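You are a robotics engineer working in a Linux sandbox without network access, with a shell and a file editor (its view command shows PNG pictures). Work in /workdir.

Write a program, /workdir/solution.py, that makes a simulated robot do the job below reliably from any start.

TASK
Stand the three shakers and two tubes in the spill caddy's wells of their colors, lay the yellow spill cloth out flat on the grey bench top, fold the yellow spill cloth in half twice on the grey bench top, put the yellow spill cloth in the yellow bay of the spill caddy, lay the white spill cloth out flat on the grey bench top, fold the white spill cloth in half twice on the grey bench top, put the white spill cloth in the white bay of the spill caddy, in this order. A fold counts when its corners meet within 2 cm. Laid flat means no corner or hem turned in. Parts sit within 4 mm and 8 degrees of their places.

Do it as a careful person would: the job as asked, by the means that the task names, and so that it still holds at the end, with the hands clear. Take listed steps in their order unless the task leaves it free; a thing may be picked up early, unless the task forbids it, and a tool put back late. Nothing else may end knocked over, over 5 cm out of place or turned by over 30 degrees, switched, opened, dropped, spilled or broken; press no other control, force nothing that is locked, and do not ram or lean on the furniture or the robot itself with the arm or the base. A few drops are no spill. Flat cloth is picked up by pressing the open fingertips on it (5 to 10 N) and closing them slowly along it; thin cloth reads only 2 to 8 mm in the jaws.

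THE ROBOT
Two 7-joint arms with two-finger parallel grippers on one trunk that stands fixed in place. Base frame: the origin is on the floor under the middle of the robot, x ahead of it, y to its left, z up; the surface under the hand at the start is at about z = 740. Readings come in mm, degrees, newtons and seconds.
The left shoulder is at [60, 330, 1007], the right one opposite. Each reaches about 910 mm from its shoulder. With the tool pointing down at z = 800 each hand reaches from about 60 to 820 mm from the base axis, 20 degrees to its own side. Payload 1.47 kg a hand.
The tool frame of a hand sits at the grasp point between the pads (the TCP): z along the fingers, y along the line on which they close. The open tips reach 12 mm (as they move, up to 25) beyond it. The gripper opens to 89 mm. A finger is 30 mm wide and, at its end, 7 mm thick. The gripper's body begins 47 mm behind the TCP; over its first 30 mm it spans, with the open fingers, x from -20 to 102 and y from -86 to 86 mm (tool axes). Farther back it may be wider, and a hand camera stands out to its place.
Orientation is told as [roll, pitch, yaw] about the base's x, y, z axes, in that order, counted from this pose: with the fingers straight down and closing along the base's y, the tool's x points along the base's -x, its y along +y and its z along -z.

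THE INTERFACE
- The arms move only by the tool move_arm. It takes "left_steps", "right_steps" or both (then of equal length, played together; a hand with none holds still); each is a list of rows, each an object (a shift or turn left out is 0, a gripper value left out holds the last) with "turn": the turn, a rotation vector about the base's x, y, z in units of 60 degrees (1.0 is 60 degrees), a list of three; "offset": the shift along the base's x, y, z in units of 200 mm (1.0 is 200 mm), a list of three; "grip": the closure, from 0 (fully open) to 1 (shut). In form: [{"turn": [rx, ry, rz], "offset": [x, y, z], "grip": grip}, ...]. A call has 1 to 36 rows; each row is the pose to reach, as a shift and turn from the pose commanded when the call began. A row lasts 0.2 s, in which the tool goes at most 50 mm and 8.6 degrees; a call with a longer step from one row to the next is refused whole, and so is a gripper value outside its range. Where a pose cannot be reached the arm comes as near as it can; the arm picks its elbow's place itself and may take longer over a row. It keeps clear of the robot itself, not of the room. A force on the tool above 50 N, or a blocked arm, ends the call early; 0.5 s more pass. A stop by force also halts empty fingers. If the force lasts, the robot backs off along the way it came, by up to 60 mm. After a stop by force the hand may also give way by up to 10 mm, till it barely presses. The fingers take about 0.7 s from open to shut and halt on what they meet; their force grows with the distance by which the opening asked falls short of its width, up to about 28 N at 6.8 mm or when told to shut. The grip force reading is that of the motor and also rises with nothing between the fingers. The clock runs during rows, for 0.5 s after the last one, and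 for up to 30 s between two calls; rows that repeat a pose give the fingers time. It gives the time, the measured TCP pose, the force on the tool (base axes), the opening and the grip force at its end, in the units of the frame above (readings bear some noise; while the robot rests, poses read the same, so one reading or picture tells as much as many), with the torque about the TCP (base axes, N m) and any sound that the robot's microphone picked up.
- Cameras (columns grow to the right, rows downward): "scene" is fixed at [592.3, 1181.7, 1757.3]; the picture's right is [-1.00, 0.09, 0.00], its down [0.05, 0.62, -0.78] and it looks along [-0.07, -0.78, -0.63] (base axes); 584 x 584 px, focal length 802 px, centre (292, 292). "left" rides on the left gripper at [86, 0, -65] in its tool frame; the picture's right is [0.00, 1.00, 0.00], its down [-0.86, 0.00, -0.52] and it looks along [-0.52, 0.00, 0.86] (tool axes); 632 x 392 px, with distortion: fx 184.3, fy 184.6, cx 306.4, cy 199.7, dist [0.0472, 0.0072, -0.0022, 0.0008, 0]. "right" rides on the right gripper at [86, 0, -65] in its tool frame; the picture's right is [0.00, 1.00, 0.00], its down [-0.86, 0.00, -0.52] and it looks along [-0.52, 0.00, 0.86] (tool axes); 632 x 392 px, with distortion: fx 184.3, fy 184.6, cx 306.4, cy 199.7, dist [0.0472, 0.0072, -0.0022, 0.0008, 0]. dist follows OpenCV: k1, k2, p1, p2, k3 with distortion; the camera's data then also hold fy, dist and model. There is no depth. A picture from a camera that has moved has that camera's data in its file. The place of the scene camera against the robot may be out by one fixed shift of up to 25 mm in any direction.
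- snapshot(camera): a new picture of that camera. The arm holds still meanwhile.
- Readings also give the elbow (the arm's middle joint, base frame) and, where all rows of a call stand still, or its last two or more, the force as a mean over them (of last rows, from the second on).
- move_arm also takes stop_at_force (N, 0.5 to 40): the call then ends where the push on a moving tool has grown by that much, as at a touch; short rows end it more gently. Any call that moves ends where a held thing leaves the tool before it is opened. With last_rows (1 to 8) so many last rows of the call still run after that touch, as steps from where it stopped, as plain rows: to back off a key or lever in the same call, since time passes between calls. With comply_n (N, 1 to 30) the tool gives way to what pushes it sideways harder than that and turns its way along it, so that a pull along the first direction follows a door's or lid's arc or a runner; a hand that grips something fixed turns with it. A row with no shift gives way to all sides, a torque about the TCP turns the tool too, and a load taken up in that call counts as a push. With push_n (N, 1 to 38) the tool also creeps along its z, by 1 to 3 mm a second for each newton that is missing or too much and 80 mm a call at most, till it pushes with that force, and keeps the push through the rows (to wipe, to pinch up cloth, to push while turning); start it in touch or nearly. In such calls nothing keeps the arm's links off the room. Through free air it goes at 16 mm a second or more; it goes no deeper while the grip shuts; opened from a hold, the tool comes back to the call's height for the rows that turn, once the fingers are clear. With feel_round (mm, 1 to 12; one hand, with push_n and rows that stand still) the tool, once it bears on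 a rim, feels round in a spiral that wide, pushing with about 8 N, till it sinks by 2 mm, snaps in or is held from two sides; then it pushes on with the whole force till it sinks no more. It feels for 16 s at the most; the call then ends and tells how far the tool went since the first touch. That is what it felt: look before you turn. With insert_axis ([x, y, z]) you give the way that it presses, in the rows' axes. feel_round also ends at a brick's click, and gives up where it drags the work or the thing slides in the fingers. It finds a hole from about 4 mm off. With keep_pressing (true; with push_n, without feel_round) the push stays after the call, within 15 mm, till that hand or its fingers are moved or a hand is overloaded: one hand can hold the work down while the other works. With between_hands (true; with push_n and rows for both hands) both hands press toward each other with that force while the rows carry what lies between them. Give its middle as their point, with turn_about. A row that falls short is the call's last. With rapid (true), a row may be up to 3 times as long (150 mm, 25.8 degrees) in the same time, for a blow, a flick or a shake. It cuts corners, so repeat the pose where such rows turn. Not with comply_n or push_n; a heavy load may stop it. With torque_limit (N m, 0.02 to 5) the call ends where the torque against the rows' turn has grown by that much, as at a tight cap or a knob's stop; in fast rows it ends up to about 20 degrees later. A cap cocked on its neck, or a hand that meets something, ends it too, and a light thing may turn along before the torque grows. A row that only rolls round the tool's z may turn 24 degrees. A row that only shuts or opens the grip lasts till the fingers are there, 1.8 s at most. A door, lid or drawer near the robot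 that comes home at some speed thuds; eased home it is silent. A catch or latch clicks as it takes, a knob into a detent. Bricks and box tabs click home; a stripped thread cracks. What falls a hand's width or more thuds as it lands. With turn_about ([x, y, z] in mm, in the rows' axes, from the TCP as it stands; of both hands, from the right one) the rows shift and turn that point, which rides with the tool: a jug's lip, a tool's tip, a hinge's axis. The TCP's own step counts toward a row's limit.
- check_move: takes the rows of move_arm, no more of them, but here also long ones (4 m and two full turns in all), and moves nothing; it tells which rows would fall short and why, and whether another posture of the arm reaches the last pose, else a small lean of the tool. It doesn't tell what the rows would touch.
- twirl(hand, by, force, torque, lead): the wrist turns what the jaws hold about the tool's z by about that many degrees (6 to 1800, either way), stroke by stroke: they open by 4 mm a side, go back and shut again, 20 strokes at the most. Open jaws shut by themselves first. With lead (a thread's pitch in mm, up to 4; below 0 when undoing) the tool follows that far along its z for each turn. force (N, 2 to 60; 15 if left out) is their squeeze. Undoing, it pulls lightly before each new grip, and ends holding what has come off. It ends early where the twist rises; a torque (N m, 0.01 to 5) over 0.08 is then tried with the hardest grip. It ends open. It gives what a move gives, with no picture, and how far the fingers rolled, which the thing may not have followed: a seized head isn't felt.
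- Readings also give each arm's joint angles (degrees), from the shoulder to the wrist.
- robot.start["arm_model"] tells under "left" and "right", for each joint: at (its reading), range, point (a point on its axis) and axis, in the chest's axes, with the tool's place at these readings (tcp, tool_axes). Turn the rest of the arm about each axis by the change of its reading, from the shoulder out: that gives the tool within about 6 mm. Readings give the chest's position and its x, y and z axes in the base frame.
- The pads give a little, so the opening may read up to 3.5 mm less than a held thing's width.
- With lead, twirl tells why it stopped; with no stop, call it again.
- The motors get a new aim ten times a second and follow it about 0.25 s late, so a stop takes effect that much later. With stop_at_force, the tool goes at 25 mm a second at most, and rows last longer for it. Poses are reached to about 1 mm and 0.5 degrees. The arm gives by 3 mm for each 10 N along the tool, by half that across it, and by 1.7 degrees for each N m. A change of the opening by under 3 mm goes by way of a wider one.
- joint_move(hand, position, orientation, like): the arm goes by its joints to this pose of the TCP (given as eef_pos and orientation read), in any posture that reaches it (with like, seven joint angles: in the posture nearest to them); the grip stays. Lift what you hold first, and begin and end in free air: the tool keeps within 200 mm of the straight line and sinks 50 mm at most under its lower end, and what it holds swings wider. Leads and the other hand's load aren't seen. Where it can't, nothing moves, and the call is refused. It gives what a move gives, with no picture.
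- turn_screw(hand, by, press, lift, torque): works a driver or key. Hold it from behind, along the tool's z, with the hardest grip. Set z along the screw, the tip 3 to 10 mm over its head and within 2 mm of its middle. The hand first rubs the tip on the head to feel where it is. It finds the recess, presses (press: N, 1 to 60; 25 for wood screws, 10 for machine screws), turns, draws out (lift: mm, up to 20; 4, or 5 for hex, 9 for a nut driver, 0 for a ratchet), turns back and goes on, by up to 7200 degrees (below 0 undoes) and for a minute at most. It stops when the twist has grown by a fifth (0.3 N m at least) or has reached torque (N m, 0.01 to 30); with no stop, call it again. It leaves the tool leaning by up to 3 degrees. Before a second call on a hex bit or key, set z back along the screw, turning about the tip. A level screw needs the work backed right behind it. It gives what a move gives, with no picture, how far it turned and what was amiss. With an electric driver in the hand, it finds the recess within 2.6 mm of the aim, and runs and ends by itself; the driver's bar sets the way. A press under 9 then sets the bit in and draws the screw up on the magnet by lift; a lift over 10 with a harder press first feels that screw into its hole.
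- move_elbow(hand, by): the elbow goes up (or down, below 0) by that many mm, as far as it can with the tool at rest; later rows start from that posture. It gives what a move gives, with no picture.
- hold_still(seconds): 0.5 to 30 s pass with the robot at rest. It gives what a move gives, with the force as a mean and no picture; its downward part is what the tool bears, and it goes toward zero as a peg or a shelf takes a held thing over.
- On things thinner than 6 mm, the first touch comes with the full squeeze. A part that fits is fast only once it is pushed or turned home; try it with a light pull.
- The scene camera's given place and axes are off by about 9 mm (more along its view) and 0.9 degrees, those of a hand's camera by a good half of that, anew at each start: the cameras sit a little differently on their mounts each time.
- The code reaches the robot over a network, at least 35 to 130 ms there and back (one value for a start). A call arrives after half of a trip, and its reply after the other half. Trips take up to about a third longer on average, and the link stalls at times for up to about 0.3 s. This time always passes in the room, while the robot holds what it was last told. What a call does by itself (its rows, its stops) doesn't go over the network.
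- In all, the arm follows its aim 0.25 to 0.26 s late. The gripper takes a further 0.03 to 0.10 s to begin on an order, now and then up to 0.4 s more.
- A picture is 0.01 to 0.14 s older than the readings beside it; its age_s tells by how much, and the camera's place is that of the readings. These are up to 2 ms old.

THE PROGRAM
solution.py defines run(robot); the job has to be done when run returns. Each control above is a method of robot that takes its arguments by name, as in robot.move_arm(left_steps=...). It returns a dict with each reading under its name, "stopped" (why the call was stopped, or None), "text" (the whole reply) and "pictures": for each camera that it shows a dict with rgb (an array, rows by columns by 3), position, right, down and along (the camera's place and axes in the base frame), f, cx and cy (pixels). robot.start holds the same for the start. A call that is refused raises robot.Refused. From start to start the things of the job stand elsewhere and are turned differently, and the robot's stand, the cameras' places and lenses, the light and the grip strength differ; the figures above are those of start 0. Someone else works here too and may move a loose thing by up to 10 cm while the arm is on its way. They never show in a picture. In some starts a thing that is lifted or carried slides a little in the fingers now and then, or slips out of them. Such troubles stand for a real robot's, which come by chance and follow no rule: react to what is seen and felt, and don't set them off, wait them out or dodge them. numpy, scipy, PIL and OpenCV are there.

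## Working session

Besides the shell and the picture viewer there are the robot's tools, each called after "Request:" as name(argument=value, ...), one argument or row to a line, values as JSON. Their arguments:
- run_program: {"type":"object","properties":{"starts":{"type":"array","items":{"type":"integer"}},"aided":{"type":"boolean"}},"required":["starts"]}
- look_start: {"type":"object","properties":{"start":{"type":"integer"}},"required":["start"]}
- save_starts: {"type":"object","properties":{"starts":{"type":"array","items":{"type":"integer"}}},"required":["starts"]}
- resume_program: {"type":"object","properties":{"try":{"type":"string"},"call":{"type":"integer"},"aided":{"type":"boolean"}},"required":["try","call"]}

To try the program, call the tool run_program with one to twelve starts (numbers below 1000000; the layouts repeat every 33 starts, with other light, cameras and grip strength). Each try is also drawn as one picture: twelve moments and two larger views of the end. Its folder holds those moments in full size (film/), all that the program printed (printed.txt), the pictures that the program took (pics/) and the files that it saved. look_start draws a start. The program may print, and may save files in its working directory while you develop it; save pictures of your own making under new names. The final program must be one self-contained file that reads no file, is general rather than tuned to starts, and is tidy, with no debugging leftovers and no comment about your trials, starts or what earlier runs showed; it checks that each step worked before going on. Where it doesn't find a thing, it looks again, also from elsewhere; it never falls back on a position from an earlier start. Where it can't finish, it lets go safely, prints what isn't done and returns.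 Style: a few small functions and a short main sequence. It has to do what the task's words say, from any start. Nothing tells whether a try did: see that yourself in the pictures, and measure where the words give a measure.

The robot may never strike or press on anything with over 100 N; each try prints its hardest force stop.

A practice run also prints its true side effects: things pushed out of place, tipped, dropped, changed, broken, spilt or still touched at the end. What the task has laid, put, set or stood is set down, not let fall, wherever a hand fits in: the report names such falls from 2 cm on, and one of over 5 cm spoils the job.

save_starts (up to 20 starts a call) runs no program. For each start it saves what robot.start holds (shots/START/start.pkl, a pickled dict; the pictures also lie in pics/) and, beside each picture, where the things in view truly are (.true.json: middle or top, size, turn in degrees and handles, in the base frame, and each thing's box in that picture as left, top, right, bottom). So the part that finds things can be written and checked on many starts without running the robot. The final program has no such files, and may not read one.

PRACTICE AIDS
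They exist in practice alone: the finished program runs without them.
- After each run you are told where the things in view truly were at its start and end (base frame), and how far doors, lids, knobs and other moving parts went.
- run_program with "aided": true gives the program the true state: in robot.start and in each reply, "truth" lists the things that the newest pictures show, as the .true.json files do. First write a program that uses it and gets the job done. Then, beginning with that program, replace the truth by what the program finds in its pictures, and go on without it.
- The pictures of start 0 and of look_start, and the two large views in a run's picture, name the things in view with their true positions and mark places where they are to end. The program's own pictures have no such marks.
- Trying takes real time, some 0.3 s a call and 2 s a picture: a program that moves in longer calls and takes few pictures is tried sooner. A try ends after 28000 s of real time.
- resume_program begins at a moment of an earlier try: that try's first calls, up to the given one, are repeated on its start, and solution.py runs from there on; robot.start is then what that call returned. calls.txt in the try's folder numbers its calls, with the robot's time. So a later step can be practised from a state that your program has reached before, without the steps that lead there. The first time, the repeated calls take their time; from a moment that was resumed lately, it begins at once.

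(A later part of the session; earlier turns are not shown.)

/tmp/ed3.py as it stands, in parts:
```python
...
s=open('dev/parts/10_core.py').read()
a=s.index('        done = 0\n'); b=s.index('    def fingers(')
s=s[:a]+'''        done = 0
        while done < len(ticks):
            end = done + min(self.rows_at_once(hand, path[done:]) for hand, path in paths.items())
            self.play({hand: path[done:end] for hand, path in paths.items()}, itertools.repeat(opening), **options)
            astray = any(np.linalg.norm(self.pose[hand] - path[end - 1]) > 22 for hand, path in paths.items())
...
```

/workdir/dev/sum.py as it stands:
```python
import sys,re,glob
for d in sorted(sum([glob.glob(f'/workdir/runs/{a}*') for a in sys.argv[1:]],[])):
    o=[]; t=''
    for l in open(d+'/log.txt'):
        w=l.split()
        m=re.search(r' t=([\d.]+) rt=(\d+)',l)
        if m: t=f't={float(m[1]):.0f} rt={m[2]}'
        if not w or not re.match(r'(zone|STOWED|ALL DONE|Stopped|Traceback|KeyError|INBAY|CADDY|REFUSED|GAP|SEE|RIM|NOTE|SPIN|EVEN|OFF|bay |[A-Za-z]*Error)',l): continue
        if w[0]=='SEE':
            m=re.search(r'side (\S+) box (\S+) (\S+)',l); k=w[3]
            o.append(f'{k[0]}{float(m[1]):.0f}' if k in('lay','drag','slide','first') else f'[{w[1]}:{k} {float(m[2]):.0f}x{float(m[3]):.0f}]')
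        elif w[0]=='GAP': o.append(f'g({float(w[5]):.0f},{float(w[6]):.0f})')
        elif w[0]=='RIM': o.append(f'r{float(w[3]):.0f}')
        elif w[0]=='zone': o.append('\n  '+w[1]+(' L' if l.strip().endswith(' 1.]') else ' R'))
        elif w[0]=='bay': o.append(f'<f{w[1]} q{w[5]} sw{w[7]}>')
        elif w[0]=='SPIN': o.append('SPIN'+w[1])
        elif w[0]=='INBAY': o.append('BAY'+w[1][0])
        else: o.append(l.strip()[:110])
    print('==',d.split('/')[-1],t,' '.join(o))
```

View /workdir/dev/view/a.png

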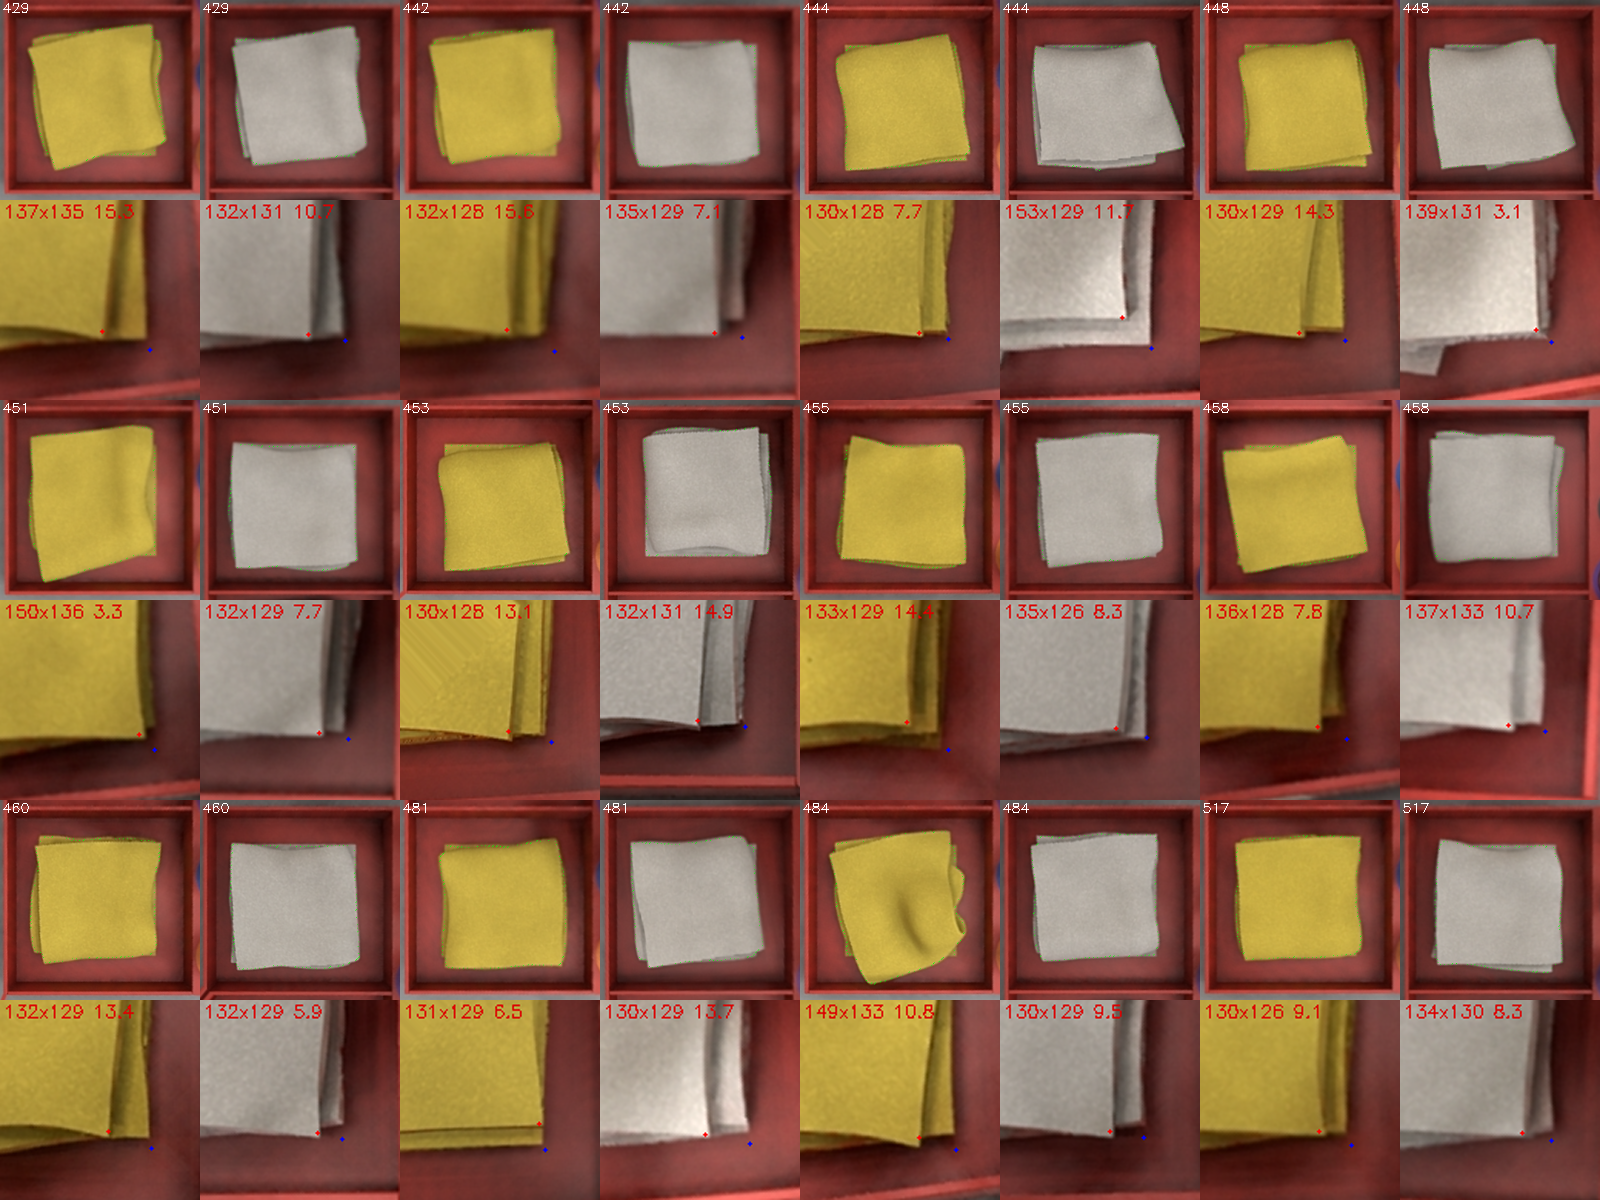

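```bash
cd /workdir && grep -n -B6 -A6 -E "leant on|was blocked|touch" runs/029_start444/log.txt | cut -c1-260; grep -n -B3 -A3 "would meet the other" runs/029_start*/log.txt | cut -c1-330; grep -h -o "BAYT.*" /dev/null; python3 dev/sum.py 029 | grep -o "BAYT g([^)]*) BAYT g([^)]*) ALL DONE"; grep -h "NOTE" runs/029_start*/log.txt | head
```

```text
122-   #94 t=164.7 rt=190  {'stop_at_force': 4} R4 [272.2, -443.1, 833.4] [-0.2, 15.0, -88.3] F[0.4, 0.7, 0.5] w23.8 g28.1 J[-24, -26, -15, 165, 7, 51, -133] E[-24, -308, 1292]
123-   TEXT stopped in row 2 (right hand): the force on the tool changed by as much as was asked; the commanded pose now lies on the row's line, as far along as the tool got
124-   #95 t=165.5 rt=191   R1 [271.4, -443.5, 837.6] [-0.2, 15.0, -88.3] F[0.2, -0.6, -0.7] w23.8 g28.6 J[-24, -27, -14, 164, 6, 52, -132] E[-26, -306, 1291]
125-   #96 t=166.6 rt=192  {'stop_at_force': 4} R4 [271.3, -443.2, 834.1] [0.2, 15.2, -88.2] F[-0.3, 0.2, 0.0] w23.8 g28.0 J[-24, -27, -15, 165, 7, 51, -133] E[-23, -307, 1291]
126-   TEXT stopped in row 2 (right hand): the force on the tool changed by as much as was asked; the commanded pose now lies on the row's line, as far along as the tool got
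127-   #97 t=186.0 rt=218  {'push_n': 6, 'feel_round': 5, 'insert_axis': [0, 0, -1]} R2 [274.6, -438.5, 809.4] [-0.2, 15.2, -87.9] F[-4.6, -0.2, 8.6] w23.8 g27.5 J[-20, -22, -17, 166, 8, 44, -134] E[0, -323, 1298]
128:   TEXT the right tool went since the first touch: [2.6, 4.7, 0.0]
129-   #98 t=187.6 rt=220   R1 [274.5, -438.6, 809.5] [-0.2, 15.1, -87.9] F[-0.1, 0.0, -0.1] w49.8 g0.1 J[-20, -22, -17, 166, 8, 44, -134] E[0, -323, 1298]
130-   #99 t=189.5 rt=220   R6 [275.0, -438.4, 948.6] [0.1, 14.9, -88.0] F[0.3, 0.9, -0.1] w49.8 g0.1 J[-22, -40, -13, 153, 4, 75, -125] E[-84, -285, 1265]
131-   #100 snap pics/125_right.png
132-   #101 t=193.2 rt=223   L15 [380.7, 439.9, 1069.4] [0.1, 14.3, 179.9] F[-0.3, 0.3, 0.5] w88.7 g0.0 J[-2, -40, -15, 138, -6, 68, -13] E[-91, 338, 1263] R15 [430.6, -269.1, 1077.9] [0.5, 18.0, -179.8] F[-0.9, -0.7, 0.2] w88.8 g0.0 J[-38, -45, 35, 134, 28, 6
133-   #102 t=194.3 rt=224 move_elbow {'hand': 'left', 'by': 150} L0 [381.0, 439.9, 1069.4] [0.1, 14.2, 179.9] F[0.6, -0.3, -0.3] w88.7 g0.0 J[-19, -39, -3, 138, 4, 68, -22] E[-74, 284, 1268]
134-   TEXT left hand out of reach, approached as far as the arm can: row 1
runs/029_start484/log.txt-1157-   #867 t=1980.4 rt=2420   L21 [560.7, 169.9, 779.9] [0.1, -2.0, -89.7] F[-2.4, 11.2, 11.7] w8.4 g18.1 J[4, 27, 13, 116, -7, 38, 112] E[233, 306, 1247] R21 [562.9, 66.9, 779.5] [-0.1, -2.8, 89.9] F[-2.5, -12.1, 9.5] w5.2 g9.2 J[51, 46, -18, 84, 20, 51, 116] E[225, -147, 1176]
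runs/029_start484/log.txt-1158-   #868 t=1982.4 rt=2424   L7 [580.4, 171.5, 774.6] [-0.1, -1.7, -89.3] F[1.1, 10.8, 2.2] w50.0 g0.9 J[5, 30, 12, 111, -7, 39, 112] E[249, 303, 1234] R7 [583.4, 66.3, 775.3] [-0.3, -1.6, 89.8] F[-1.3, -10.2, 4.0] w49.8 g0.0 J[50, 50, -18, 78, 19, 54, 117] E[237, -145, 1154]
runs/029_start484/log.txt-1159-   #869 t=1984.8 rt=2428   L6 [580.8, 174.0, 885.8] [0.0, 0.6, -89.6] F[1.4, 11.7, -6.2] w49.6 g0.0 J[-39, 40, 69, 104, -42, 66, 135] E[250, 420, 1219] R6 [583.2, 63.7, 881.4] [-0.4, -0.5, 89.8] F[-0.9, -11.2, 6.6] w49.8 g0.1 J[51, 43, -21, 72, 16, 67, 119] E[223, -159, 1188]
runs/029_start484/log.txt:1160:   TEXT right hand out of reach, approached as far as the arm can: row 5 (row 5: the arm would meet the other arm; short by 12.0 mm and 0.0 degrees)
runs/029_start484/log.txt-1161-   #870 t=1988.2 rt=2429   L14 [396.3, 441.7, 1034.8] [0.1, 1.7, 179.4] F[0.0, -0.3, -0.5] w49.6 g0.1 J[-109, 67, 128, 126, -49, 102, 29] E[13, 588, 1151]
runs/029_start484/log.txt-1162-   #871 t=1989.9 rt=2430 move_elbow {'hand': 'left', 'by': 150} L0 [396.8, 442.4, 1034.5] [0.1, 1.5, 179.6] F[0.1, 0.4, 0.2] w49.6 g0.1 J[-162, 30, 151, 130, -14, 75, -5] E[-32, 387, 1286]
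runs/029_start484/log.txt-1163-   #872 t=1993.0 rt=2431   R11 [472.7, 70.7, 958.7] [-6.5, 5.5, 163.6] F[0.3, -0.2, 0.1] w88.7 g0.1 J[54, 15, -10, 102, 1, 55, 60] E[140, -234, 1279]
BAYT g(15,4) BAYT g(10,-2) ALL DONE
BAYT g(15,6) BAYT g(8,2) ALL DONE
BAYT g(8,-1) BAYT g(8,8) ALL DONE
BAYT g(14,-1) BAYT g(4,0) ALL DONE
BAYT g(2,2) BAYT g(8,-1) ALL DONE
BAYT g(13,-1) BAYT g(15,-1) ALL DONE
BAYT g(12,8) BAYT g(8,-1) ALL DONE
BAYT g(8,1) BAYT g(10,-1) ALL DONE
BAYT g(14,3) BAYT g(6,-2) ALL DONE
BAYT g(-2,8) BAYT g(14,-0) ALL DONE
BAYT g(11,0) BAYT g(9,-2) ALL DONE
BAYT g(8,1) BAYT g(8,-1) ALL DONE
```

```bash
cd /workdir && sed -n 1140,1158p runs/029_start484/log.txt | cut -c1-420; cat > /tmp/hh.py <<'E'
import re,glob,numpy as np
v=lambda s:np.array(s.split(','),float)
n=0
for f in sorted(glob.glob('/workdir/runs/02[4-9]_start*/log.txt')):
    for i,l in enumerate(open(f)):
        if l.startswith('taut'):
            n+=1; a=l.split()
            if float(a[2])<140: print(f[14:26],i,l[:70].strip())
        m=re.findall(r'[LR]\d+ \[([^\]]*)\] \[([^\]]*)\] F\[([^\]]*)\] w(\S+)',l)
        if len(m)==2:
            p=[v(x[0]) for x in m]; F=[v(x[2]) for x in m]; d=(p[0]-p[1]); D=np.linalg.norm(d); d/=D
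            if F[0]@d>4 and F[1]@d<-4: print('   PUSH',f[14:26],i,round(D),F[0],F[1],m[0][3],m[1][3],p[0][2])
print(n)
E
python3 /tmp/hh.py
```

```text
   #856 t=1947.0 rt=2363 move_elbow {'hand': 'left', 'by': 150} L0 [400.3, 450.3, 1028.7] [-0.1, 0.1, -179.9] F[-0.4, -0.2, 0.2] w49.8 g0.0 J[16, -27, -29, 129, -13, 75, -7] E[-20, 380, 1291]
   TEXT left hand out of reach, approached as far as the arm can: row 1
   #857 t=1950.2 rt=2365   R11 [333.4, 39.2, 980.9] [-6.5, 2.8, 164.3] F[0.1, -0.7, -0.2] w88.8 g0.1 J[68, -8, -14, 125, -3, 56, 71] E[76, -323, 1303]
   #858 t=1953.0 rt=2366   R11 [381.5, 64.9, 1035.8] [0.0, 13.9, -129.3] F[0.1, -0.3, 1.5] w88.8 g0.1 J[68, -5, -17, 115, -2, 56, 2] E[81, -312, 1302]
   #859 snap pics/927_right.png
SEE 48 white lay 1 [439.7 199.6] side 170.7 box 253.0 198.2 [(120, 2.1), (58, 2.4), (127, 2.4), (52, 4.1), (96, 0.9)]
   #860 t=1955.9 rt=2368   L10 [453.1, 320.0, 990.5] [7.6, -7.5, -123.6] F[-0.4, -0.1, 0.4] w42.1 g0.1 J[14, -18, -16, 131, 6, 64, 52] E[26, 355, 1305] R10 [456.2, 97.4, 993.3] [-14.6, -4.0, 159.9] F[-0.7, 0.3, 0.0] w42.2 g0.0 J[68, 14, -26, 101, 19, 57, 54] E[125, -231, 1280]
   #861 t=1958.7 rt=2370   L11 [496.2, 215.6, 880.9] [0.0, -19.3, -77.3] F[0.1, -1.0, 0.6] w42.1 g0.1 J[15, 0, -7, 135, 28, 41, 91] E[111, 324, 1301] R11 [517.0, 124.1, 879.1] [0.0, -19.2, 102.4] F[0.2, -1.0, 0.2] w42.2 g0.0 J[60, 35, -26, 89, 39, 56, 95] E[185, -161, 1220]
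   #862 t=1960.3 rt=2371   L5 [495.3, 215.4, 801.5] [0.0, -19.2, -77.3] F[-0.1, -0.2, -0.6] w42.1 g0.1 J[15, 10, -5, 137, 39, 31, 80] E[160, 307, 1285] R5 [516.0, 122.8, 801.8] [-0.1, -19.2, 102.4] F[0.8, -0.1, 0.1] w42.2 g0.0 J[59, 42, -24, 92, 45, 48, 89] E[197, -142, 1196]
   #863 t=1962.4 rt=2374  {'stop_at_force': 5} L6 [496.1, 214.6, 774.9] [0.0, -19.2, -77.4] F[-0.2, -0.4, 2.9] w42.1 g0.1 J[14, 15, -3, 137, 43, 27, 75] E[183, 303, 1273] R6 [516.3, 124.3, 775.7] [0.0, -19.2, 102.5] F[-0.2, 0.1, 3.1] w42.2 g0.4 J[58, 44, -22, 91, 47, 46, 88] E[203, -135, 1182]
   TEXT stopped in row 6 (right hand): the force on the tool changed by as much as was asked; the commanded pose now lies on the row's line, as far along as the tool got
   #864 t=1969.6 rt=2393  {'push_n': 3.5} L6 [496.1, 213.3, 777.6] [0.0, -19.3, -77.6] F[0.4, -2.7, 4.8] w10.1 g21.6 J[14, 14, -3, 137, 43, 28, 76] E[180, 303, 1276] R6 [515.3, 126.1, 777.2] [-0.1, -19.2, 102.8] F[-0.7, 1.6, 5.1] w7.0 g7.8 J[58, 44, -22, 91, 46, 46, 88] E[203, -135, 1182]
PINCH 42 3.5 [10.1, 7.0]
   #865 t=1974.2 rt=2405   L20 [268.5, 166.2, 1004.5] [-0.2, -19.1, -89.9] F[0.1, -0.1, -0.4] w7.4 g16.1 J[20, -53, 2, 155, 21, 72, 106] E[-129, 399, 1227] R20 [269.1, 68.7, 1003.3] [-0.1, -19.2, 89.7] F[0.3, 1.0, 0.6] w5.4 g3.4 J[81, -18, -21, 134, 4, 46, 148] E[70, -376, 1303]
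   #866 t=1975.4 rt=2407  {'stop_at_force': 1.5} L28 [269.5, 169.1, 1003.6] [-0.2, -18.1, -89.9] F[0.7, -1.1, 0.1] w7.4 g16.2 J[20, -52, 3, 154, 20, 72, 107] E[-131, 397, 1226] R28 [269.0, 65.6, 1003.0] [0.2, -18.2, 89.6] F[-0.3, 1.2, -0.6] w4.7 g2.6 J[80, -18, -20, 133, 4, 48, 148] E[70, -376, 1303]
   TEXT stopped in row 3 (left hand): the force on the tool changed by as much as was asked; the commanded pose now lies on the row's line, as far along as the tool got
taut 93.65534838569918 91.50120772242225 [ 0.7 -1.1  0.1] [-0.3  1.2 -0.6] [1. 0.] {'left': array([495.8, 215.1, 770.2, 102.5,   4.1, -18.7]), 'right': array([516.1, 123.7, 770.2, -77.5,  -4.1,  18.7])}
   #867 t=1980.4 rt=2420   L21 [560.7, 169.9, 779.9] [0.1, -2.0, -89.7] F[-2.4, 11.2, 11.7] w8.4 g18.1 J[4, 27, 13, 116, -7, 38, 112] E[233, 306, 1247] R21 [562.9, 66.9, 779.5] [-0.1, -2.8, 89.9] F[-2.5, -12.1, 9.5] w5.2 g9.2 J[51, 46, -18, 84, 20, 51, 116] E[225, -147, 1176]
   #868 t=1982.4 rt=2424   L7 [580.4, 171.5, 774.6] [-0.1, -1.7, -89.3] F[1.1, 10.8, 2.2] w50.0 g0.9 J[5, 30, 12, 111, -7, 39, 112] E[249, 303, 1234] R7 [583.4, 66.3, 775.3] [-0.3, -1.6, 89.8] F[-1.3, -10.2, 4.0] w49.8 g0.0 J[50, 50, -18, 78, 19, 54, 117] E[237, -145, 1154]
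   PUSH 024_start244 914 157 [-2.5  7.6  7.1] [-0.7 -8.2  7.3] 5.6 3.4 775.7
   PUSH 024_start244 915 162 [0.5 8.6 2. ] [-0.7 -8.8  3.8] 51.1 49.8 772.5
   PUSH 024_start244 916 167 [ 0.6  8.9 -2.6] [ 0.2 -9.9  2.5] 50.4 49.8 914.5
   PUSH 024_start244 982 158 [-2.8 10.7 12.5] [ -2.5 -11.6   9.9] 6.5 5.0 779.5
   PUSH 024_start244 983 161 [-0.7  8.9  2. ] [-0.2 -9.8 -1.5] 50.1 49.7 772.5
   PUSH 024_start244 984 163 [-1.6 10.8  3.4] [  1.7 -11.   -3.6] 50.1 49.7 921.3
   PUSH 024_start265 916 156 [-3.3 10.4 10.9] [ -3.4 -11.2  13.6] 4.5 6.8 779.6
   PUSH 024_start265 917 160 [-2.3 10.7  3.8] [  1.  -10.3   1.9] 50.8 50.9 774.1
   PUSH 024_start265 918 164 [-1.   9.4  2.8] [  1.6 -10.2  -3.4] 50.2 49.3 919.4
   PUSH 024_start265 1093 158 [ 1.7 12.7  9.6] [  2.4 -13.    8.2] 7.0 11.7 775.3
   PUSH 024_start265 1094 160 [ 0.1 11.7  3.6] [  1.5 -12.1  -2.1] 50.4 50.6 771.5
   PUSH 024_start265 1095 162 [-1.6 12.3  4.6] [  0.9 -12.6  -3. ] 50.4 49.7 919.5
   PUSH 024_start265 1314 162 [1.  4.6 5.1] [ 4.7 -5.3 10.7] 8.2 6.5 774.7
   PUSH 024_start265 1524 154 [-1.   8.2 10.7] [-5.6 -7.7 12.7] 8.3 7.7 780.8
   PUSH 024_start265 1525 160 [-0.6 10.1  4. ] [-0.8 -8.6  1.5] 50.4 51.1 775.2
   PUSH 024_start265 1526 163 [ 0.  10.7  4. ] [-0.3 -9.9 -2.8] 50.4 49.9 920.7
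   PUSH 024_start265 1564 157 [-5.4  9.7  9.7] [ 1.8 -9.3  1.9] 9.3 3.2 778.2
   PUSH 024_start265 1565 161 [-1.3  9.2  2.5] [  0.8 -10.   -2.4] 49.4 49.8 774.3
   PUSH 024_start265 1566 166 [-1.5 10.6  4.9] [  2.3 -12.2  -5. ] 49.4 49.8 919.0
   PUSH 024_start265 1846 159 [ 2.6  9.8 15.1] [ 1.8 -9.8  8.5] 4.9 3.4 774.8
   PUSH 024_start265 1847 162 [-0.2  8.1  1. ] [ 1.  -7.7  3.9] 50.1 51.0 770.3
   PUSH 024_start265 1848 164 [ 0.   8.1 -2.6] [-0.2 -8.1  1.1] 50.1 50.7 919.6
   PUSH 024_start273 667 160 [-1.5  5.7 12. ] [-4.2 -6.7 11.2] 7.4 9.5 778.5
   PUSH 024_start273 668 162 [1.2 4.7 2.1] [-0.8 -4.8  3. ] 49.5 51.0 773.0
   PUSH 024_start273 669 165 [-0.3  4.6  1.3] [-0.3 -5.1 -1.6] 49.5 50.3 913.8
   PUSH 024_start276 690 163 [ 0.   4.3 -0.5] [-0.2 -4.   1.8] 50.2 50.1 771.7
   PUSH 024_start276 691 164 [-0.3  4.  -0.6] [-0.2 -4.6 -0.1] 50.2 50.1 920.0
   PUSH 024_start276 1342 159 [-1.8  6.3  6. ] [-2.3 -7.4  7.6] 2.9 3.5 776.2
   PUSH 024_start276 1343 162 [0.9 5.9 2.5] [ 1.  -6.2  0.2] 49.9 50.6 772.7
   PUSH 024_start276 1344 163 [-0.8  5.3  0. ] [-0.7 -5.3 -1.5] 49.9 50.6 918.5
   PUSH 024_start276 1548 156 [-2.4  7.5  8.2] [-1.  -8.2  7.3] 7.5 3.5 776.1
   PUSH 024_start276 1549 161 [-0.7  9.5  1.7] [  0.6 -10.3   1.4] 50.8 50.1 772.3
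   PUSH 024_start276 1550 166 [-1.4 11.8  0.4] [  0.2 -11.6  -0.2] 50.6 50.1 917.1
024_start281 559 taut 144.2716531738658 127.80014306144326 [ 0.8 -2.2  0. ] [-0.1  2.3
   PUSH 024_start281 560 149 [-0.8 16.6 14. ] [  5.5 -16.2   1.3] 3.0 9.0 778.5
   PUSH 024_start281 561 154 [-0.6 23.8  6.4] [  0.9 -23.6  -0.7] 50.0 51.6 773.1
   PUSH 024_start281 562 159 [ 2.  30.   3.1] [ -1.8 -30.1  -3.4] 50.0 50.3 921.2
   PUSH 024_start283 200 155 [ 4.9 14.2 10.3] [ -0.5 -14.    7. ] 8.0 3.4 777.5
   PUSH 024_start283 201 159 [ 0.5 15.4  1. ] [ -1.4 -15.3   3. ] 49.8 50.5 771.1
   PUSH 024_start283 202 160 [ 2.1 19.9 -4.4] [ -0.8 -19.5   3.7] 49.8 50.5 919.0
   PUSH 024_start283 523 152 [-1.7  8.7  4.7] [-0.6 -7.5  5.8] 8.4 4.1 776.6
   PUSH 024_start283 524 161 [-1.9 11.7  2.3] [  1.4 -11.9  -0.2] 50.7 50.3 773.3
   PUSH 024_start283 525 162 [-3.5 11.7  2.6] [  2.5 -11.7  -4.2] 50.6 50.3 921.0
   PUSH 024_start284 500 161 [-2.1  7.3 13.6] [-3.3 -7.1  8.7] 8.2 4.2 781.3
   PUSH 024_start284 501 162 [-0.1  5.2  3.3] [ 1.1 -4.5  1.2] 50.3 50.4 774.0
   PUSH 024_start284 502 164 [-0.4  5.3  2.1] [ 0.2 -5.3 -0.3] 50.3 49.9 920.3
024_start284 996 taut 145.4696676925545 135.30488790260833 [ 0.4 -2.6  0.5] [ 0.1  2.8
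   PUSH 024_start284 997 148 [-0.7  8.3  4.4] [-0.4 -9.6  0.7] 7.8 4.2 777.1
   PUSH 024_start284 998 159 [-1.3 13.3  3.3] [  2.  -13.7  -2.9] 50.3 49.8 773.4
   PUSH 024_start284 999 162 [-2.  17.4  5.6] [  1.8 -18.5  -5.9] 50.3 49.8 923.4
   PUSH 024_start285 457 161 [-2.2  4.   6.9] [-0.1 -4.6  3.2] 4.3 3.2 776.3
   PUSH 024_start285 458 163 [0.3 4.4 1.6] [-0.3 -4.9  1.3] 50.2 50.0 773.7
   PUSH 024_start285 459 164 [-0.7  5.3 -0.8] [ 0.8 -4.4  0.7] 49.7 50.0 918.0
   PUSH 024_start285 1169 162 [1.4 5.  1.7] [-0.3 -5.6  3. ] 3.5 6.6 773.3
   PUSH 024_start285 1170 163 [ 1.1  5.4 -1.1] [-0.9 -7.   2.3] 50.0 50.4 771.6
   PUSH 024_start285 1171 162 [-1.6  7.8  1.1] [ 1.6 -7.7 -0.5] 50.0 50.4 919.8
   PUSH 024_start290 309 156 [ 4.3 14.4 14.6] [  0.4 -13.9   9.9] 9.5 3.2 780.1
   PUSH 024_start290 310 159 [ 1.4 13.   5. ] [ -1.1 -14.5   2.7] 51.0 50.6 773.8
   PUSH 024_start290 311 163 [ 0.1 13.5  2.9] [  0.2 -13.4  -1.6] 50.6 50.6 918.9
   PUSH 024_start292 359 155 [-0.4 12.1  7.6] [ -2.3 -11.5   7.9] 4.7 6.3 777.3
   PUSH 024_start292 360 160 [ 2.6 12.8 -3.1] [ -3.5 -12.2   2.4] 50.3 49.9 771.6
   PUSH 024_start292 361 163 [ 4.7 14.9 -5.4] [ -5.  -15.6   4.2] 50.3 49.7 917.1
   PUSH 025_start302 265 160 [-1.1  5.5  2.9] [ 0.4 -6.   1.1] 2.8 4.6 773.2
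   PUSH 025_start302 266 162 [0.4 6.8 1.1] [-0.2 -7.2 -0.5] 50.4 49.9 771.2
   PUSH 025_start302 267 163 [-0.7  6.8  0.7] [ 1.  -7.7 -1.8] 50.4 49.9 919.1
   PUSH 025_start304 426 163 [1.7 6.6 3.3] [-0.1 -6.8  5.9] 3.7 4.2 774.2
   PUSH 025_start304 427 163 [0.  5.6 0. ] [ 0.8 -5.5  1.2] 50.5 49.6 772.1
   PUSH 025_start304 428 162 [ 2.5  7.3 -0.2] [-1.8 -7.4  0.4] 50.5 49.6 915.9
   PUSH 025_start305 208 157 [ 1.5 18.2  8.6] [  3.3 -18.6   8. ] 6.1 7.6 774.5
   PUSH 025_start305 209 157 [ 0.1 18.8  7.6] [  2.  -17.5   0.5] 50.1 50.5 771.4
   PUSH 025_start305 210 162 [-0.1 23.3  3.7] [ -0.8 -23.   -4.9] 49.7 49.9 917.7
   PUSH 025_start305 503 158 [-3.1  9.7 11.9] [ -2.2 -10.4   7.1] 8.6 6.4 777.7
   PUSH 025_start305 504 161 [0.3 8.1 4.3] [-0.1 -8.9  0.8] 50.3 49.9 773.9
   PUSH 025_start305 505 167 [ 1.8 10.2  3.4] [ -1.9 -10.4  -2.4] 50.3 49.9 916.0
   PUSH 025_start305 523 159 [ 1.5 11.8  3.5] [  0.7 -12.3   2.5] 14.7 3.3 773.2
   PUSH 025_start305 524 161 [-0.3 11.7  0.8] [ -0.6 -11.1   2.8] 49.8 50.0 771.5
   PUSH 025_start305 525 161 [ 2.4 11.3  0. ] [ -2.3 -11.3   0. ] 49.8 50.0 919.4
025_start308 175 taut 145.8772198277641 139.90029624724238 [-0.3 -1.8 -0.1] [ 0.3  1.4
   PUSH 025_start308 176 152 [ 4.4 18.3  6.4] [  0.9 -17.5  12.9] 9.5 4.0 774.4
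   PUSH 025_start308 177 156 [ 1.7 20.5  0.4] [ -0.5 -19.9   8. ] 47.5 50.3 768.5
   PUSH 025_start308 178 159 [ 1.3 28.3 -5.9] [ -0.8 -27.8   6.5] 50.1 50.3 917.5
   PUSH 025_start310 289 157 [-0.2 14.7 10.7] [  6.1 -16.   10.8] 4.1 5.5 776.9
   PUSH 025_start310 290 158 [ 0.6 15.2  3.2] [  0.7 -15.2   0.9] 50.3 50.9 772.4
   PUSH 025_start310 291 162 [ 2.2 19.7  1.8] [ -0.5 -18.8  -1.5] 50.3 50.1 919.2
   PUSH 025_start310 749 161 [2.  7.5 9.1] [ 3.2 -7.7  5.9] 10.5 8.5 774.7
   PUSH 025_start310 750 162 [-1.   5.   3.3] [ 0.9 -4.   1.6] 50.9 50.8 771.2
   PUSH 025_start310 751 163 [ 0.   5.  -0.9] [ 0.7 -5.2  1.2] 50.5 50.4 916.7
   PUSH 025_start319 1117 164 [2.3 5.2 0.1] [-3.2 -4.6  1.6] 49.5 50.5 772.6
   PUSH 025_start327 218 155 [ 0.1 10.2  2.8] [-2.  -9.5  6.3] 4.4 7.3 776.5
   PUSH 025_start327 219 161 [ 1.2 11.9  2.3] [ -0.7 -10.4   2.8] 50.8 50.4 774.5
   PUSH 025_start327 220 168 [-1.9 12.7  4.2] [  2.2 -13.6  -3.5] 50.8 49.9 917.3
025_start331 269 taut 147.77899107328304 138.55052308112383 [-0.3 -1.4  0.1] [ 0.   2.
   PUSH 025_start331 270 150 [-3.2  9.3  6.5] [-0.3 -9.4  5.3] 4.5 6.0 777.8
   PUSH 025_start331 271 160 [-1.7 12.3  3.1] [  2.2 -12.3  -1.9] 50.6 50.5 773.4
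   PUSH 025_start331 272 162 [-1.7 14.2  4.3] [  1.8 -13.5  -6.2] 50.6 50.5 922.2
   PUSH 025_start338 838 155 [-2.9  9.5  8.7] [ -1.5 -10.4   4.8] 6.0 4.6 778.2
   PUSH 025_start338 839 161 [-2.   9.5  4.1] [  1.4 -11.6  -4.4] 50.2 50.3 772.8
   PUSH 026_start364 330 163 [-1.   6.1 -0.7] [ 0.9 -4.7  0.3] 50.0 51.0 772.0
026_start370 1243 taut 143.8085366543883 139.2001322750744 [-0.2 -0.8  0. ] [-0.3  1.6 -
   PUSH 026_start370 1244 153 [ 1.9 12.8  1.6] [  0.  -13.    2.9] 2.8 7.1 773.4
   PUSH 026_start370 1245 158 [ 0.7 17.6 -0.1] [ -0.8 -16.6   2.2] 49.7 49.6 770.4
   PUSH 026_start370 1246 164 [ 1.  22.5 -3.7] [ -1.5 -23.2   3.5] 49.7 49.6 915.7
   PUSH 026_start372 452 160 [-1.7  6.6  4.5] [-1.5 -7.   4.7] 8.7 4.4 774.4
   PUSH 026_start372 453 162 [ 1.1  6.4 -1. ] [-0.8 -7.3  1.3] 50.1 49.8 771.5
   PUSH 026_start372 454 163 [1.3 7.8 0. ] [-1.1 -6.8  1.5] 50.1 49.8 920.0
026_start373 718 taut 101.90428902392355 92.70233999295334 [ 0.8 -0.6 -1.1] [0.6 1.3 0.
   PUSH 026_start373 719 105 [-1.9 10.3  9.6] [ -2.1 -10.5   8.7] 9.1 8.9 777.8
   PUSH 026_start373 720 108 [-0.4  9.   3.7] [  0.2 -10.6   3.7] 51.5 50.3 774.0
   PUSH 026_start373 721 111 [ 0.1 10.4 -0.4] [ -0.6 -10.3   1.2] 50.4 50.3 914.6
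   PUSH 026_start373 762 154 [ 1.4 13.9 13.4] [  2.9 -12.8   4.7] 4.4 8.3 776.8
   PUSH 026_start373 763 158 [-0.5 15.2  4. ] [  1.4 -12.9  -3.1] 50.0 50.5 771.0
   PUSH 026_start373 764 161 [ 0.1 16.2  4.4] [ -0.2 -17.1  -3.6] 50.0 50.5 922.5
   PUSH 026_start376 401 155 [ 0.3 14.   7.7] [  2.3 -14.    2.3] 4.3 4.9 775.0
   PUSH 026_start376 402 158 [ 0.3 17.   2.1] [ -0.3 -16.3   2.2] 50.1 50.3 771.4
   PUSH 026_start376 403 162 [-0.5 20.6  0.7] [  1.  -20.6  -0.9] 50.1 50.0 919.0
   PUSH 026_start376 420 160 [ 1.6 13.4  2.7] [  1.2 -11.6   4.3] 3.9 4.3 773.8
   PUSH 026_start376 421 160 [ 2.2 11.5  0.6] [ -1.3 -11.1   2.3] 50.9 49.2 771.3
   PUSH 026_start376 422 162 [ 0.8 11.9 -1.8] [ -1.4 -12.6   2. ] 50.6 49.2 916.8
   PUSH 026_start383 227 155 [ 0.4 12.9  8.9] [  6.5 -12.2  13.5] 4.6 3.8 775.4
   PUSH 026_start383 228 159 [-2.3 16.2  1.2] [  1.7 -15.7  -1.4] 51.0 50.3 769.5
   PUSH 026_start383 229 161 [-1.9 20.3 -1. ] [  2.9 -19.2   0.6] 50.3 50.3 918.4
   PUSH 026_start383 389 158 [ 0.7 13.2 14.1] [  3.2 -13.3   7.5] 4.1 3.1 773.4
   PUSH 026_start383 390 161 [0.  9.9 1.6] [-0.5 -9.4  0.7] 50.3 50.3 769.2
   PUSH 026_start383 391 164 [-0.8 10.2 -1.5] [  0.7 -10.2   2.1] 50.3 50.3 922.5
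   PUSH 026_start384 469 158 [-1.4  6.3  3.6] [-0.4 -4.9  3.2] 3.4 4.7 773.7
   PUSH 026_start384 470 163 [-0.5  5.4  0.5] [ 0.6 -5.9 -0.3] 50.4 50.0 771.7
   PUSH 026_start384 471 165 [0.  7.6 1.4] [-0.4 -7.7 -0.2] 50.4 50.0 918.8
   PUSH 026_start391 590 154 [ 5.  18.8 10.7] [  0.9 -18.2  12.8] 5.8 7.8 776.3
   PUSH 026_start391 591 156 [ 3.  16.4  1.5] [ -2.2 -16.7   5.3] 50.3 50.3 772.2
   PUSH 026_start391 592 162 [ 2.3 22.3 -2.7] [ -2.6 -21.9   1.5] 49.9 50.3 915.9
   PUSH 028_start396 700 153 [-1.  11.9  7.2] [  3.6 -11.3   5. ] 3.1 4.5 773.7
   PUSH 028_start396 701 158 [ 0.9 17.  -0.9] [ -1.  -16.4   3.1] 50.5 49.6 768.0
   PUSH 028_start396 702 163 [ 1.8 20.7 -9.2] [ -1.3 -20.3   9.1] 50.5 49.6 917.9
   PUSH 028_start396 1081 162 [1.  5.5 7.1] [ 2.1 -5.9  6.4] 4.7 3.3 775.5
028_start396 1274 taut 144.94875565658165 135.80663043314397 [-0.1 -1.7 -0.6] [-0.7  3.1
   PUSH 028_start405 445 158 [ 2.4 11.1  2. ] [  0.5 -11.    9.5] 3.6 6.9 772.7
   PUSH 028_start405 446 161 [ 0.7 10.8 -2. ] [ -0.9 -10.8   4.6] 49.9 51.1 768.3
   PUSH 028_start405 447 162 [ 2.4  9.7 -2.5] [ -3.  -10.7   2.7] 49.9 50.4 918.7
028_start405 1054 taut 146.09668981775317 132.86683540410482 [ 0.3 -3.  -0.4] [-0.2  2.5
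   PUSH 028_start405 1055 149 [ 4.8 20.1  5.3] [ -1.1 -18.8   9. ] 4.7 3.8 775.2
   PUSH 028_start405 1056 152 [ 4.1 24.6 -1.4] [ -3.5 -25.3   8.5] 50.3 50.3 771.1
   PUSH 028_start405 1057 162 [  5.4  33.5 -11.2] [ -5.3 -34.1  11.3] 49.9 50.3 912.9
028_start405 1276 taut 143.20846609584973 137.80053404444192 [-0.1  0.1  0.1] [-0.4  0.1
   PUSH 028_start405 1277 152 [ 1.2 13.3  5. ] [ -4.2 -13.6   8.5] 7.7 7.1 775.6
   PUSH 028_start405 1278 158 [ 3.8 16.1 -3. ] [ -2.7 -17.    4.2] 50.2 50.4 770.7
   PUSH 028_start405 1279 160 [12.  25.7 -6.8] [-10.7 -26.    6.2] 50.2 50.4 920.4
   PUSH 028_start405 1296 153 [ 1.3 19.3  3.1] [  0.8 -19.3   6.3] 3.4 7.7 772.1
   PUSH 028_start405 1297 156 [ 2.5 23.6 -3.9] [ -1.2 -24.1   6.8] 50.2 50.2 770.4
   PUSH 028_start405 1298 162 [ 6.4 30.8 -6.6] [ -5.1 -30.2   6.4] 50.2 49.6 917.7
   PUSH 028_start405 1404 158 [ 0.6 11.5  1.3] [  0.5 -12.3   2. ] 3.7 4.4 772.0
   PUSH 028_start405 1405 159 [ 1.7 14.3 -2.6] [ -1.7 -15.4   1.5] 50.5 49.9 771.0
   PUSH 028_start405 1406 161 [ 2.5 14.1 -1.5] [ -1.5 -15.    2.4] 50.5 49.9 917.8
   PUSH 028_start405 1600 158 [ 1.7 12.4  7.5] [  1.  -13.   13.1] 4.4 3.6 775.6
   PUSH 028_start405 1601 159 [ 1.  12.  -3.7] [ -2.1 -12.6   3.1] 50.3 50.8 771.0
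   PUSH 028_start405 1602 162 [ 0.4 15.5 -2.8] [ -0.7 -15.3   2.4] 50.3 50.8 915.4
   PUSH 028_start405 1619 162 [ 0.   6.5 -0.7] [-0.4 -5.9  0.5] 49.9 50.5 771.7
028_start415 403 taut 143.42368819512492 132.40779064856576 [ 0.4 -0.9 -0.9] [-0.3  2.1
   PUSH 028_start415 404 147 [1.4 9.1 5.9] [  1.9 -10.7   7. ] 7.5 4.9 776.8
   PUSH 028_start415 405 154 [ 4.3 23.   0.1] [ -2.5 -22.8   7.5] 51.0 49.7 771.0
   PUSH 028_start415 406 160 [ 3.5 27.7 -6.7] [ -3.4 -27.2   7.3] 49.8 49.7 915.8
   PUSH 028_start418 220 158 [ 2.3 13.6  2.5] [  0.5 -13.6   6.5] 4.3 3.4 772.6
   PUSH 028_start418 221 159 [ 1.1 13.  -1.1] [ -0.9 -11.8   2.5] 50.7 50.5 770.9
   PUSH 028_start418 222 159 [ 1.4 13.5 -2.2] [ -1.4 -13.1   1.6] 50.4 50.5 918.6
028_start425 362 taut 147.6327503656798 138.60401721069726 [-0.5 -1.2 -0.2] [0.8 0.8 0.
   PUSH 028_start425 363 152 [ 4.4 16.7  6.2] [ -1.4 -17.2   7.7] 8.3 3.4 776.6
   PUSH 028_start425 364 155 [ 3.4 18.7 -2. ] [ -3.  -19.7   6. ] 51.2 50.2 771.2
   PUSH 028_start425 365 162 [ 4.5 25.2 -8.6] [ -3.6 -25.    8.5] 50.5 50.2 915.9
   PUSH 028_start425 786 158 [ 4.6 12.9  8. ] [  0.8 -11.7   7.9] 4.5 3.3 774.5
   PUSH 028_start425 787 159 [ 0.1 10.4  0.6] [ -0.5 -11.8   2.3] 50.3 50.4 770.8
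   PUSH 028_start425 788 162 [ 1.4 11.  -3.1] [ -1.2 -11.3   4. ] 50.2 50.0 915.6
   PUSH 028_start425 1385 161 [-1.1  4.9  4.5] [-0.3 -6.3  4.8] 9.0 3.1 774.9
   PUSH 028_start425 1386 163 [-0.9  6.5  0.4] [ 0.9 -6.3  1.2] 50.0 51.0 772.7
   PUSH 028_start425 1387 164 [-1.4  7.  -0.9] [ 1.5 -6.6 -0.2] 50.0 51.0 919.1
   PUSH 028_start425 1622 161 [0.4 4.9 9.3] [ 3.6 -4.6 10.1] 4.2 3.4 774.5
   PUSH 028_start425 1899 154 [ 2.1 15.9  6. ] [  2.3 -14.    5.8] 4.9 4.3 774.2
   PUSH 028_start425 1900 159 [ 1.2 15.4  2.2] [ -0.4 -15.8   0. ] 50.3 50.5 770.7
   PUSH 028_start425 1901 162 [ 1.7 18.3 -1.7] [ -1.7 -18.7   1.6] 50.3 50.5 918.3
   PUSH 028_start426 607 152 [-1.1  7.2  2. ] [ 1.  -8.4 -1.5] 2.9 4.9 773.9
   PUSH 028_start426 608 161 [-0.6 10.8  2.2] [  0.9 -11.2  -1.4] 50.2 50.5 772.4
   PUSH 028_start426 609 165 [-0.3 12.6  6.1] [  1.7 -12.8  -6.5] 50.2 50.5 923.2
028_start428 351 taut 147.75089189280712 138.40332443134358 [-0.3 -1.8 -0.1] [ 0.4  1.9
   PUSH 028_start428 352 152 [-1.7 16.3 11.5] [  6.5 -16.9   5.3] 3.2 4.3 777.0
   PUSH 028_start428 353 157 [-0.3 20.4  5.1] [  1.4 -19.8  -0.1] 50.5 50.3 772.5
   PUSH 028_start428 354 160 [-0.5 23.   4.2] [  0.2 -23.2  -4.5] 50.5 49.5 920.8
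029_start429 203 taut 143.5030182846444 136.50030302999386 [ 0.  -1.   0.5] [0.5 1.6 0.
   PUSH 029_start429 204 154 [ 2.3 21.9 14.4] [  4.1 -21.3   9.3] 3.8 4.4 776.5
   PUSH 029_start429 205 155 [ 0.  22.5  5.1] [  1.5 -21.2   2.9] 50.3 51.1 771.7
   PUSH 029_start429 206 161 [ 0.2 25.7  3.7] [  0.2 -25.6  -3.3] 50.3 50.4 921.5
   PUSH 029_start442 379 160 [-2.6  7.5  9.8] [ 0.1 -8.2  5.3] 4.2 3.7 775.6
   PUSH 029_start442 380 163 [1.9 7.3 0. ] [-1.2 -7.3 -2.3] 50.4 50.2 772.8
   PUSH 029_start442 381 165 [-0.9 10.3  2.5] [ 0.6 -9.7 -2.4] 50.4 50.2 918.0
   PUSH 029_start444 199 158 [ 3.3 14.6  7.5] [  1.6 -14.6   8.9] 5.4 4.5 774.9
   PUSH 029_start444 200 159 [ 1.5 12.6  2.1] [ -1.3 -12.1   3.9] 50.2 50.6 771.2
   PUSH 029_start444 201 161 [ 3.1 15.4 -3.7] [ -1.7 -15.4   2.3] 50.2 50.6 916.4
   PUSH 029_start444 374 161 [-0.7  5.8 10. ] [-4.8 -6.3 15.1] 3.5 8.5 778.0
   PUSH 029_start444 375 162 [-0.3  4.  -1.2] [-1.5 -4.6  8.8] 50.2 51.2 771.1
   PUSH 029_start444 390 162 [0.6 4.2 6.3] [ 1.4 -5.8  6.1] 8.0 6.2 775.6
029_start451 216 taut 145.62418870489776 135.10666198374568 [ 0.  -1.7  0.4] [ 0.1  1.
   PUSH 029_start451 217 152 [ 0.3 21.  12.8] [  4.6 -22.3   7.4] 4.4 4.8 777.0
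   PUSH 029_start451 218 155 [ 1.8 21.   2.6] [ -1.7 -20.7  -1.5] 50.5 50.4 771.5
   PUSH 029_start451 219 160 [ 2.6 27.1  4.3] [ -1.7 -27.3  -3.5] 50.5 50.4 922.2
   PUSH 029_start455 192 153 [ 4.7 15.  11.2] [  1.2 -14.4   8.2] 7.7 5.3 777.9
   PUSH 029_start455 193 156 [ 4.1 20.   1. ] [ -1.8 -20.2   6.3] 51.2 49.7 772.7
   PUSH 029_start455 194 162 [ 6.5 22.3 -8.1] [ -6.2 -22.3   6.8] 50.1 49.7 913.5
   PUSH 029_start458 408 160 [0.1 6.7 2.3] [-2.4 -7.   6.2] 0.6 4.3 773.2
   PUSH 029_start458 409 160 [ 2.3  8.9 -1.7] [-2.  -7.9  3. ] 49.8 50.6 771.8
   PUSH 029_start458 410 162 [-1.1  6.7 -1.2] [ 0.9 -5.7  0.7] 49.8 50.6 918.6
   PUSH 029_start458 614 161 [0.4 7.7 7.3] [ 1.6 -7.8  2.6] 4.0 3.0 774.2
   PUSH 029_start458 615 162 [ 0.5  5.2 -0.7] [ 0.3 -5.7  0.2] 50.7 49.8 771.0
   PUSH 029_start458 616 164 [-2.   5.1  0.1] [ 2.1 -4.7  0.1] 50.5 49.8 917.9
   PUSH 029_start481 516 157 [ 2.8 10.3  7.9] [  2.5 -10.6  10.2] 4.4 11.7 777.6
   PUSH 029_start481 517 160 [ 1.  11.3  4.5] [ -2.  -11.4   2.2] 50.5 50.9 772.5
   PUSH 029_start481 518 164 [-0.8 13.5  5.4] [  0.1 -13.2  -4.7] 50.5 49.3 917.4
   PUSH 029_start481 1142 161 [1.1 5.5 4.5] [ 3.4 -5.5  9.9] 4.9 10.1 775.5
   PUSH 029_start481 1144 163 [ 0.8  5.2 -1. ] [ 0.5 -4.9  0.6] 50.1 50.0 919.6
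   PUSH 029_start484 218 159 [ 2.4 10.6  7. ] [  0.9 -10.2   6.1] 7.6 4.4 776.0
   PUSH 029_start484 219 161 [ 1.1  8.6 -0.9] [-1.1 -9.9  2.2] 49.6 50.3 771.4
   PUSH 029_start484 220 162 [-0.1  8.1 -0.3] [-0.6 -9.   0.9] 49.6 50.3 919.3
   PUSH 029_start484 422 158 [ 2.8 13.8 10.1] [  3.3 -12.4  16.2] 5.7 10.9 775.5
   PUSH 029_start484 423 159 [ 0.9 12.2  3.4] [  2.3 -11.3  10.2] 50.2 51.8 772.8
   PUSH 029_start484 424 162 [ 1.5 11.2 -3.9] [ -0.9 -10.5   3.4] 50.2 49.8 915.6
   PUSH 029_start484 442 153 [-0.6 11.   6.6] [ -2.4 -10.6   6.6] 16.5 4.0 777.0
   PUSH 029_start484 443 161 [ 1.9 11.8  0.4] [ -1.1 -12.2   0.9] 50.4 50.5 772.4
   PUSH 029_start484 444 162 [ 2.4 12.5  1.9] [ -1.6 -12.7  -2.2] 49.9 50.5 922.3
   PUSH 029_start484 661 162 [2.6 5.2 8.2] [ 2.  -6.   7.1] 5.3 7.8 776.1
   PUSH 029_start484 662 163 [0.5 4.4 1.3] [-1.  -4.6  2. ] 50.9 50.1 773.3
   PUSH 029_start484 758 161 [0.5 6.7 7.2] [ 1.8 -5.9  3.5] 6.0 4.0 774.4
   PUSH 029_start484 759 163 [-0.8  5.1  3.8] [ 0.3 -5.2  0.1] 50.6 50.4 772.0
029_start484 1155 taut 93.65534838569918 91.50120772242225 [ 0.7 -1.1  0.1] [-0.3  1.2 -
   PUSH 029_start484 1156 103 [-2.4 11.2 11.7] [ -2.5 -12.1   9.5] 8.4 5.2 779.9
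   PUSH 029_start484 1157 105 [ 1.1 10.8  2.2] [ -1.3 -10.2   4. ] 50.0 49.8 774.6
   PUSH 029_start484 1158 110 [ 1.4 11.7 -6.2] [ -0.9 -11.2   6.6] 49.6 49.8 885.8
914
```

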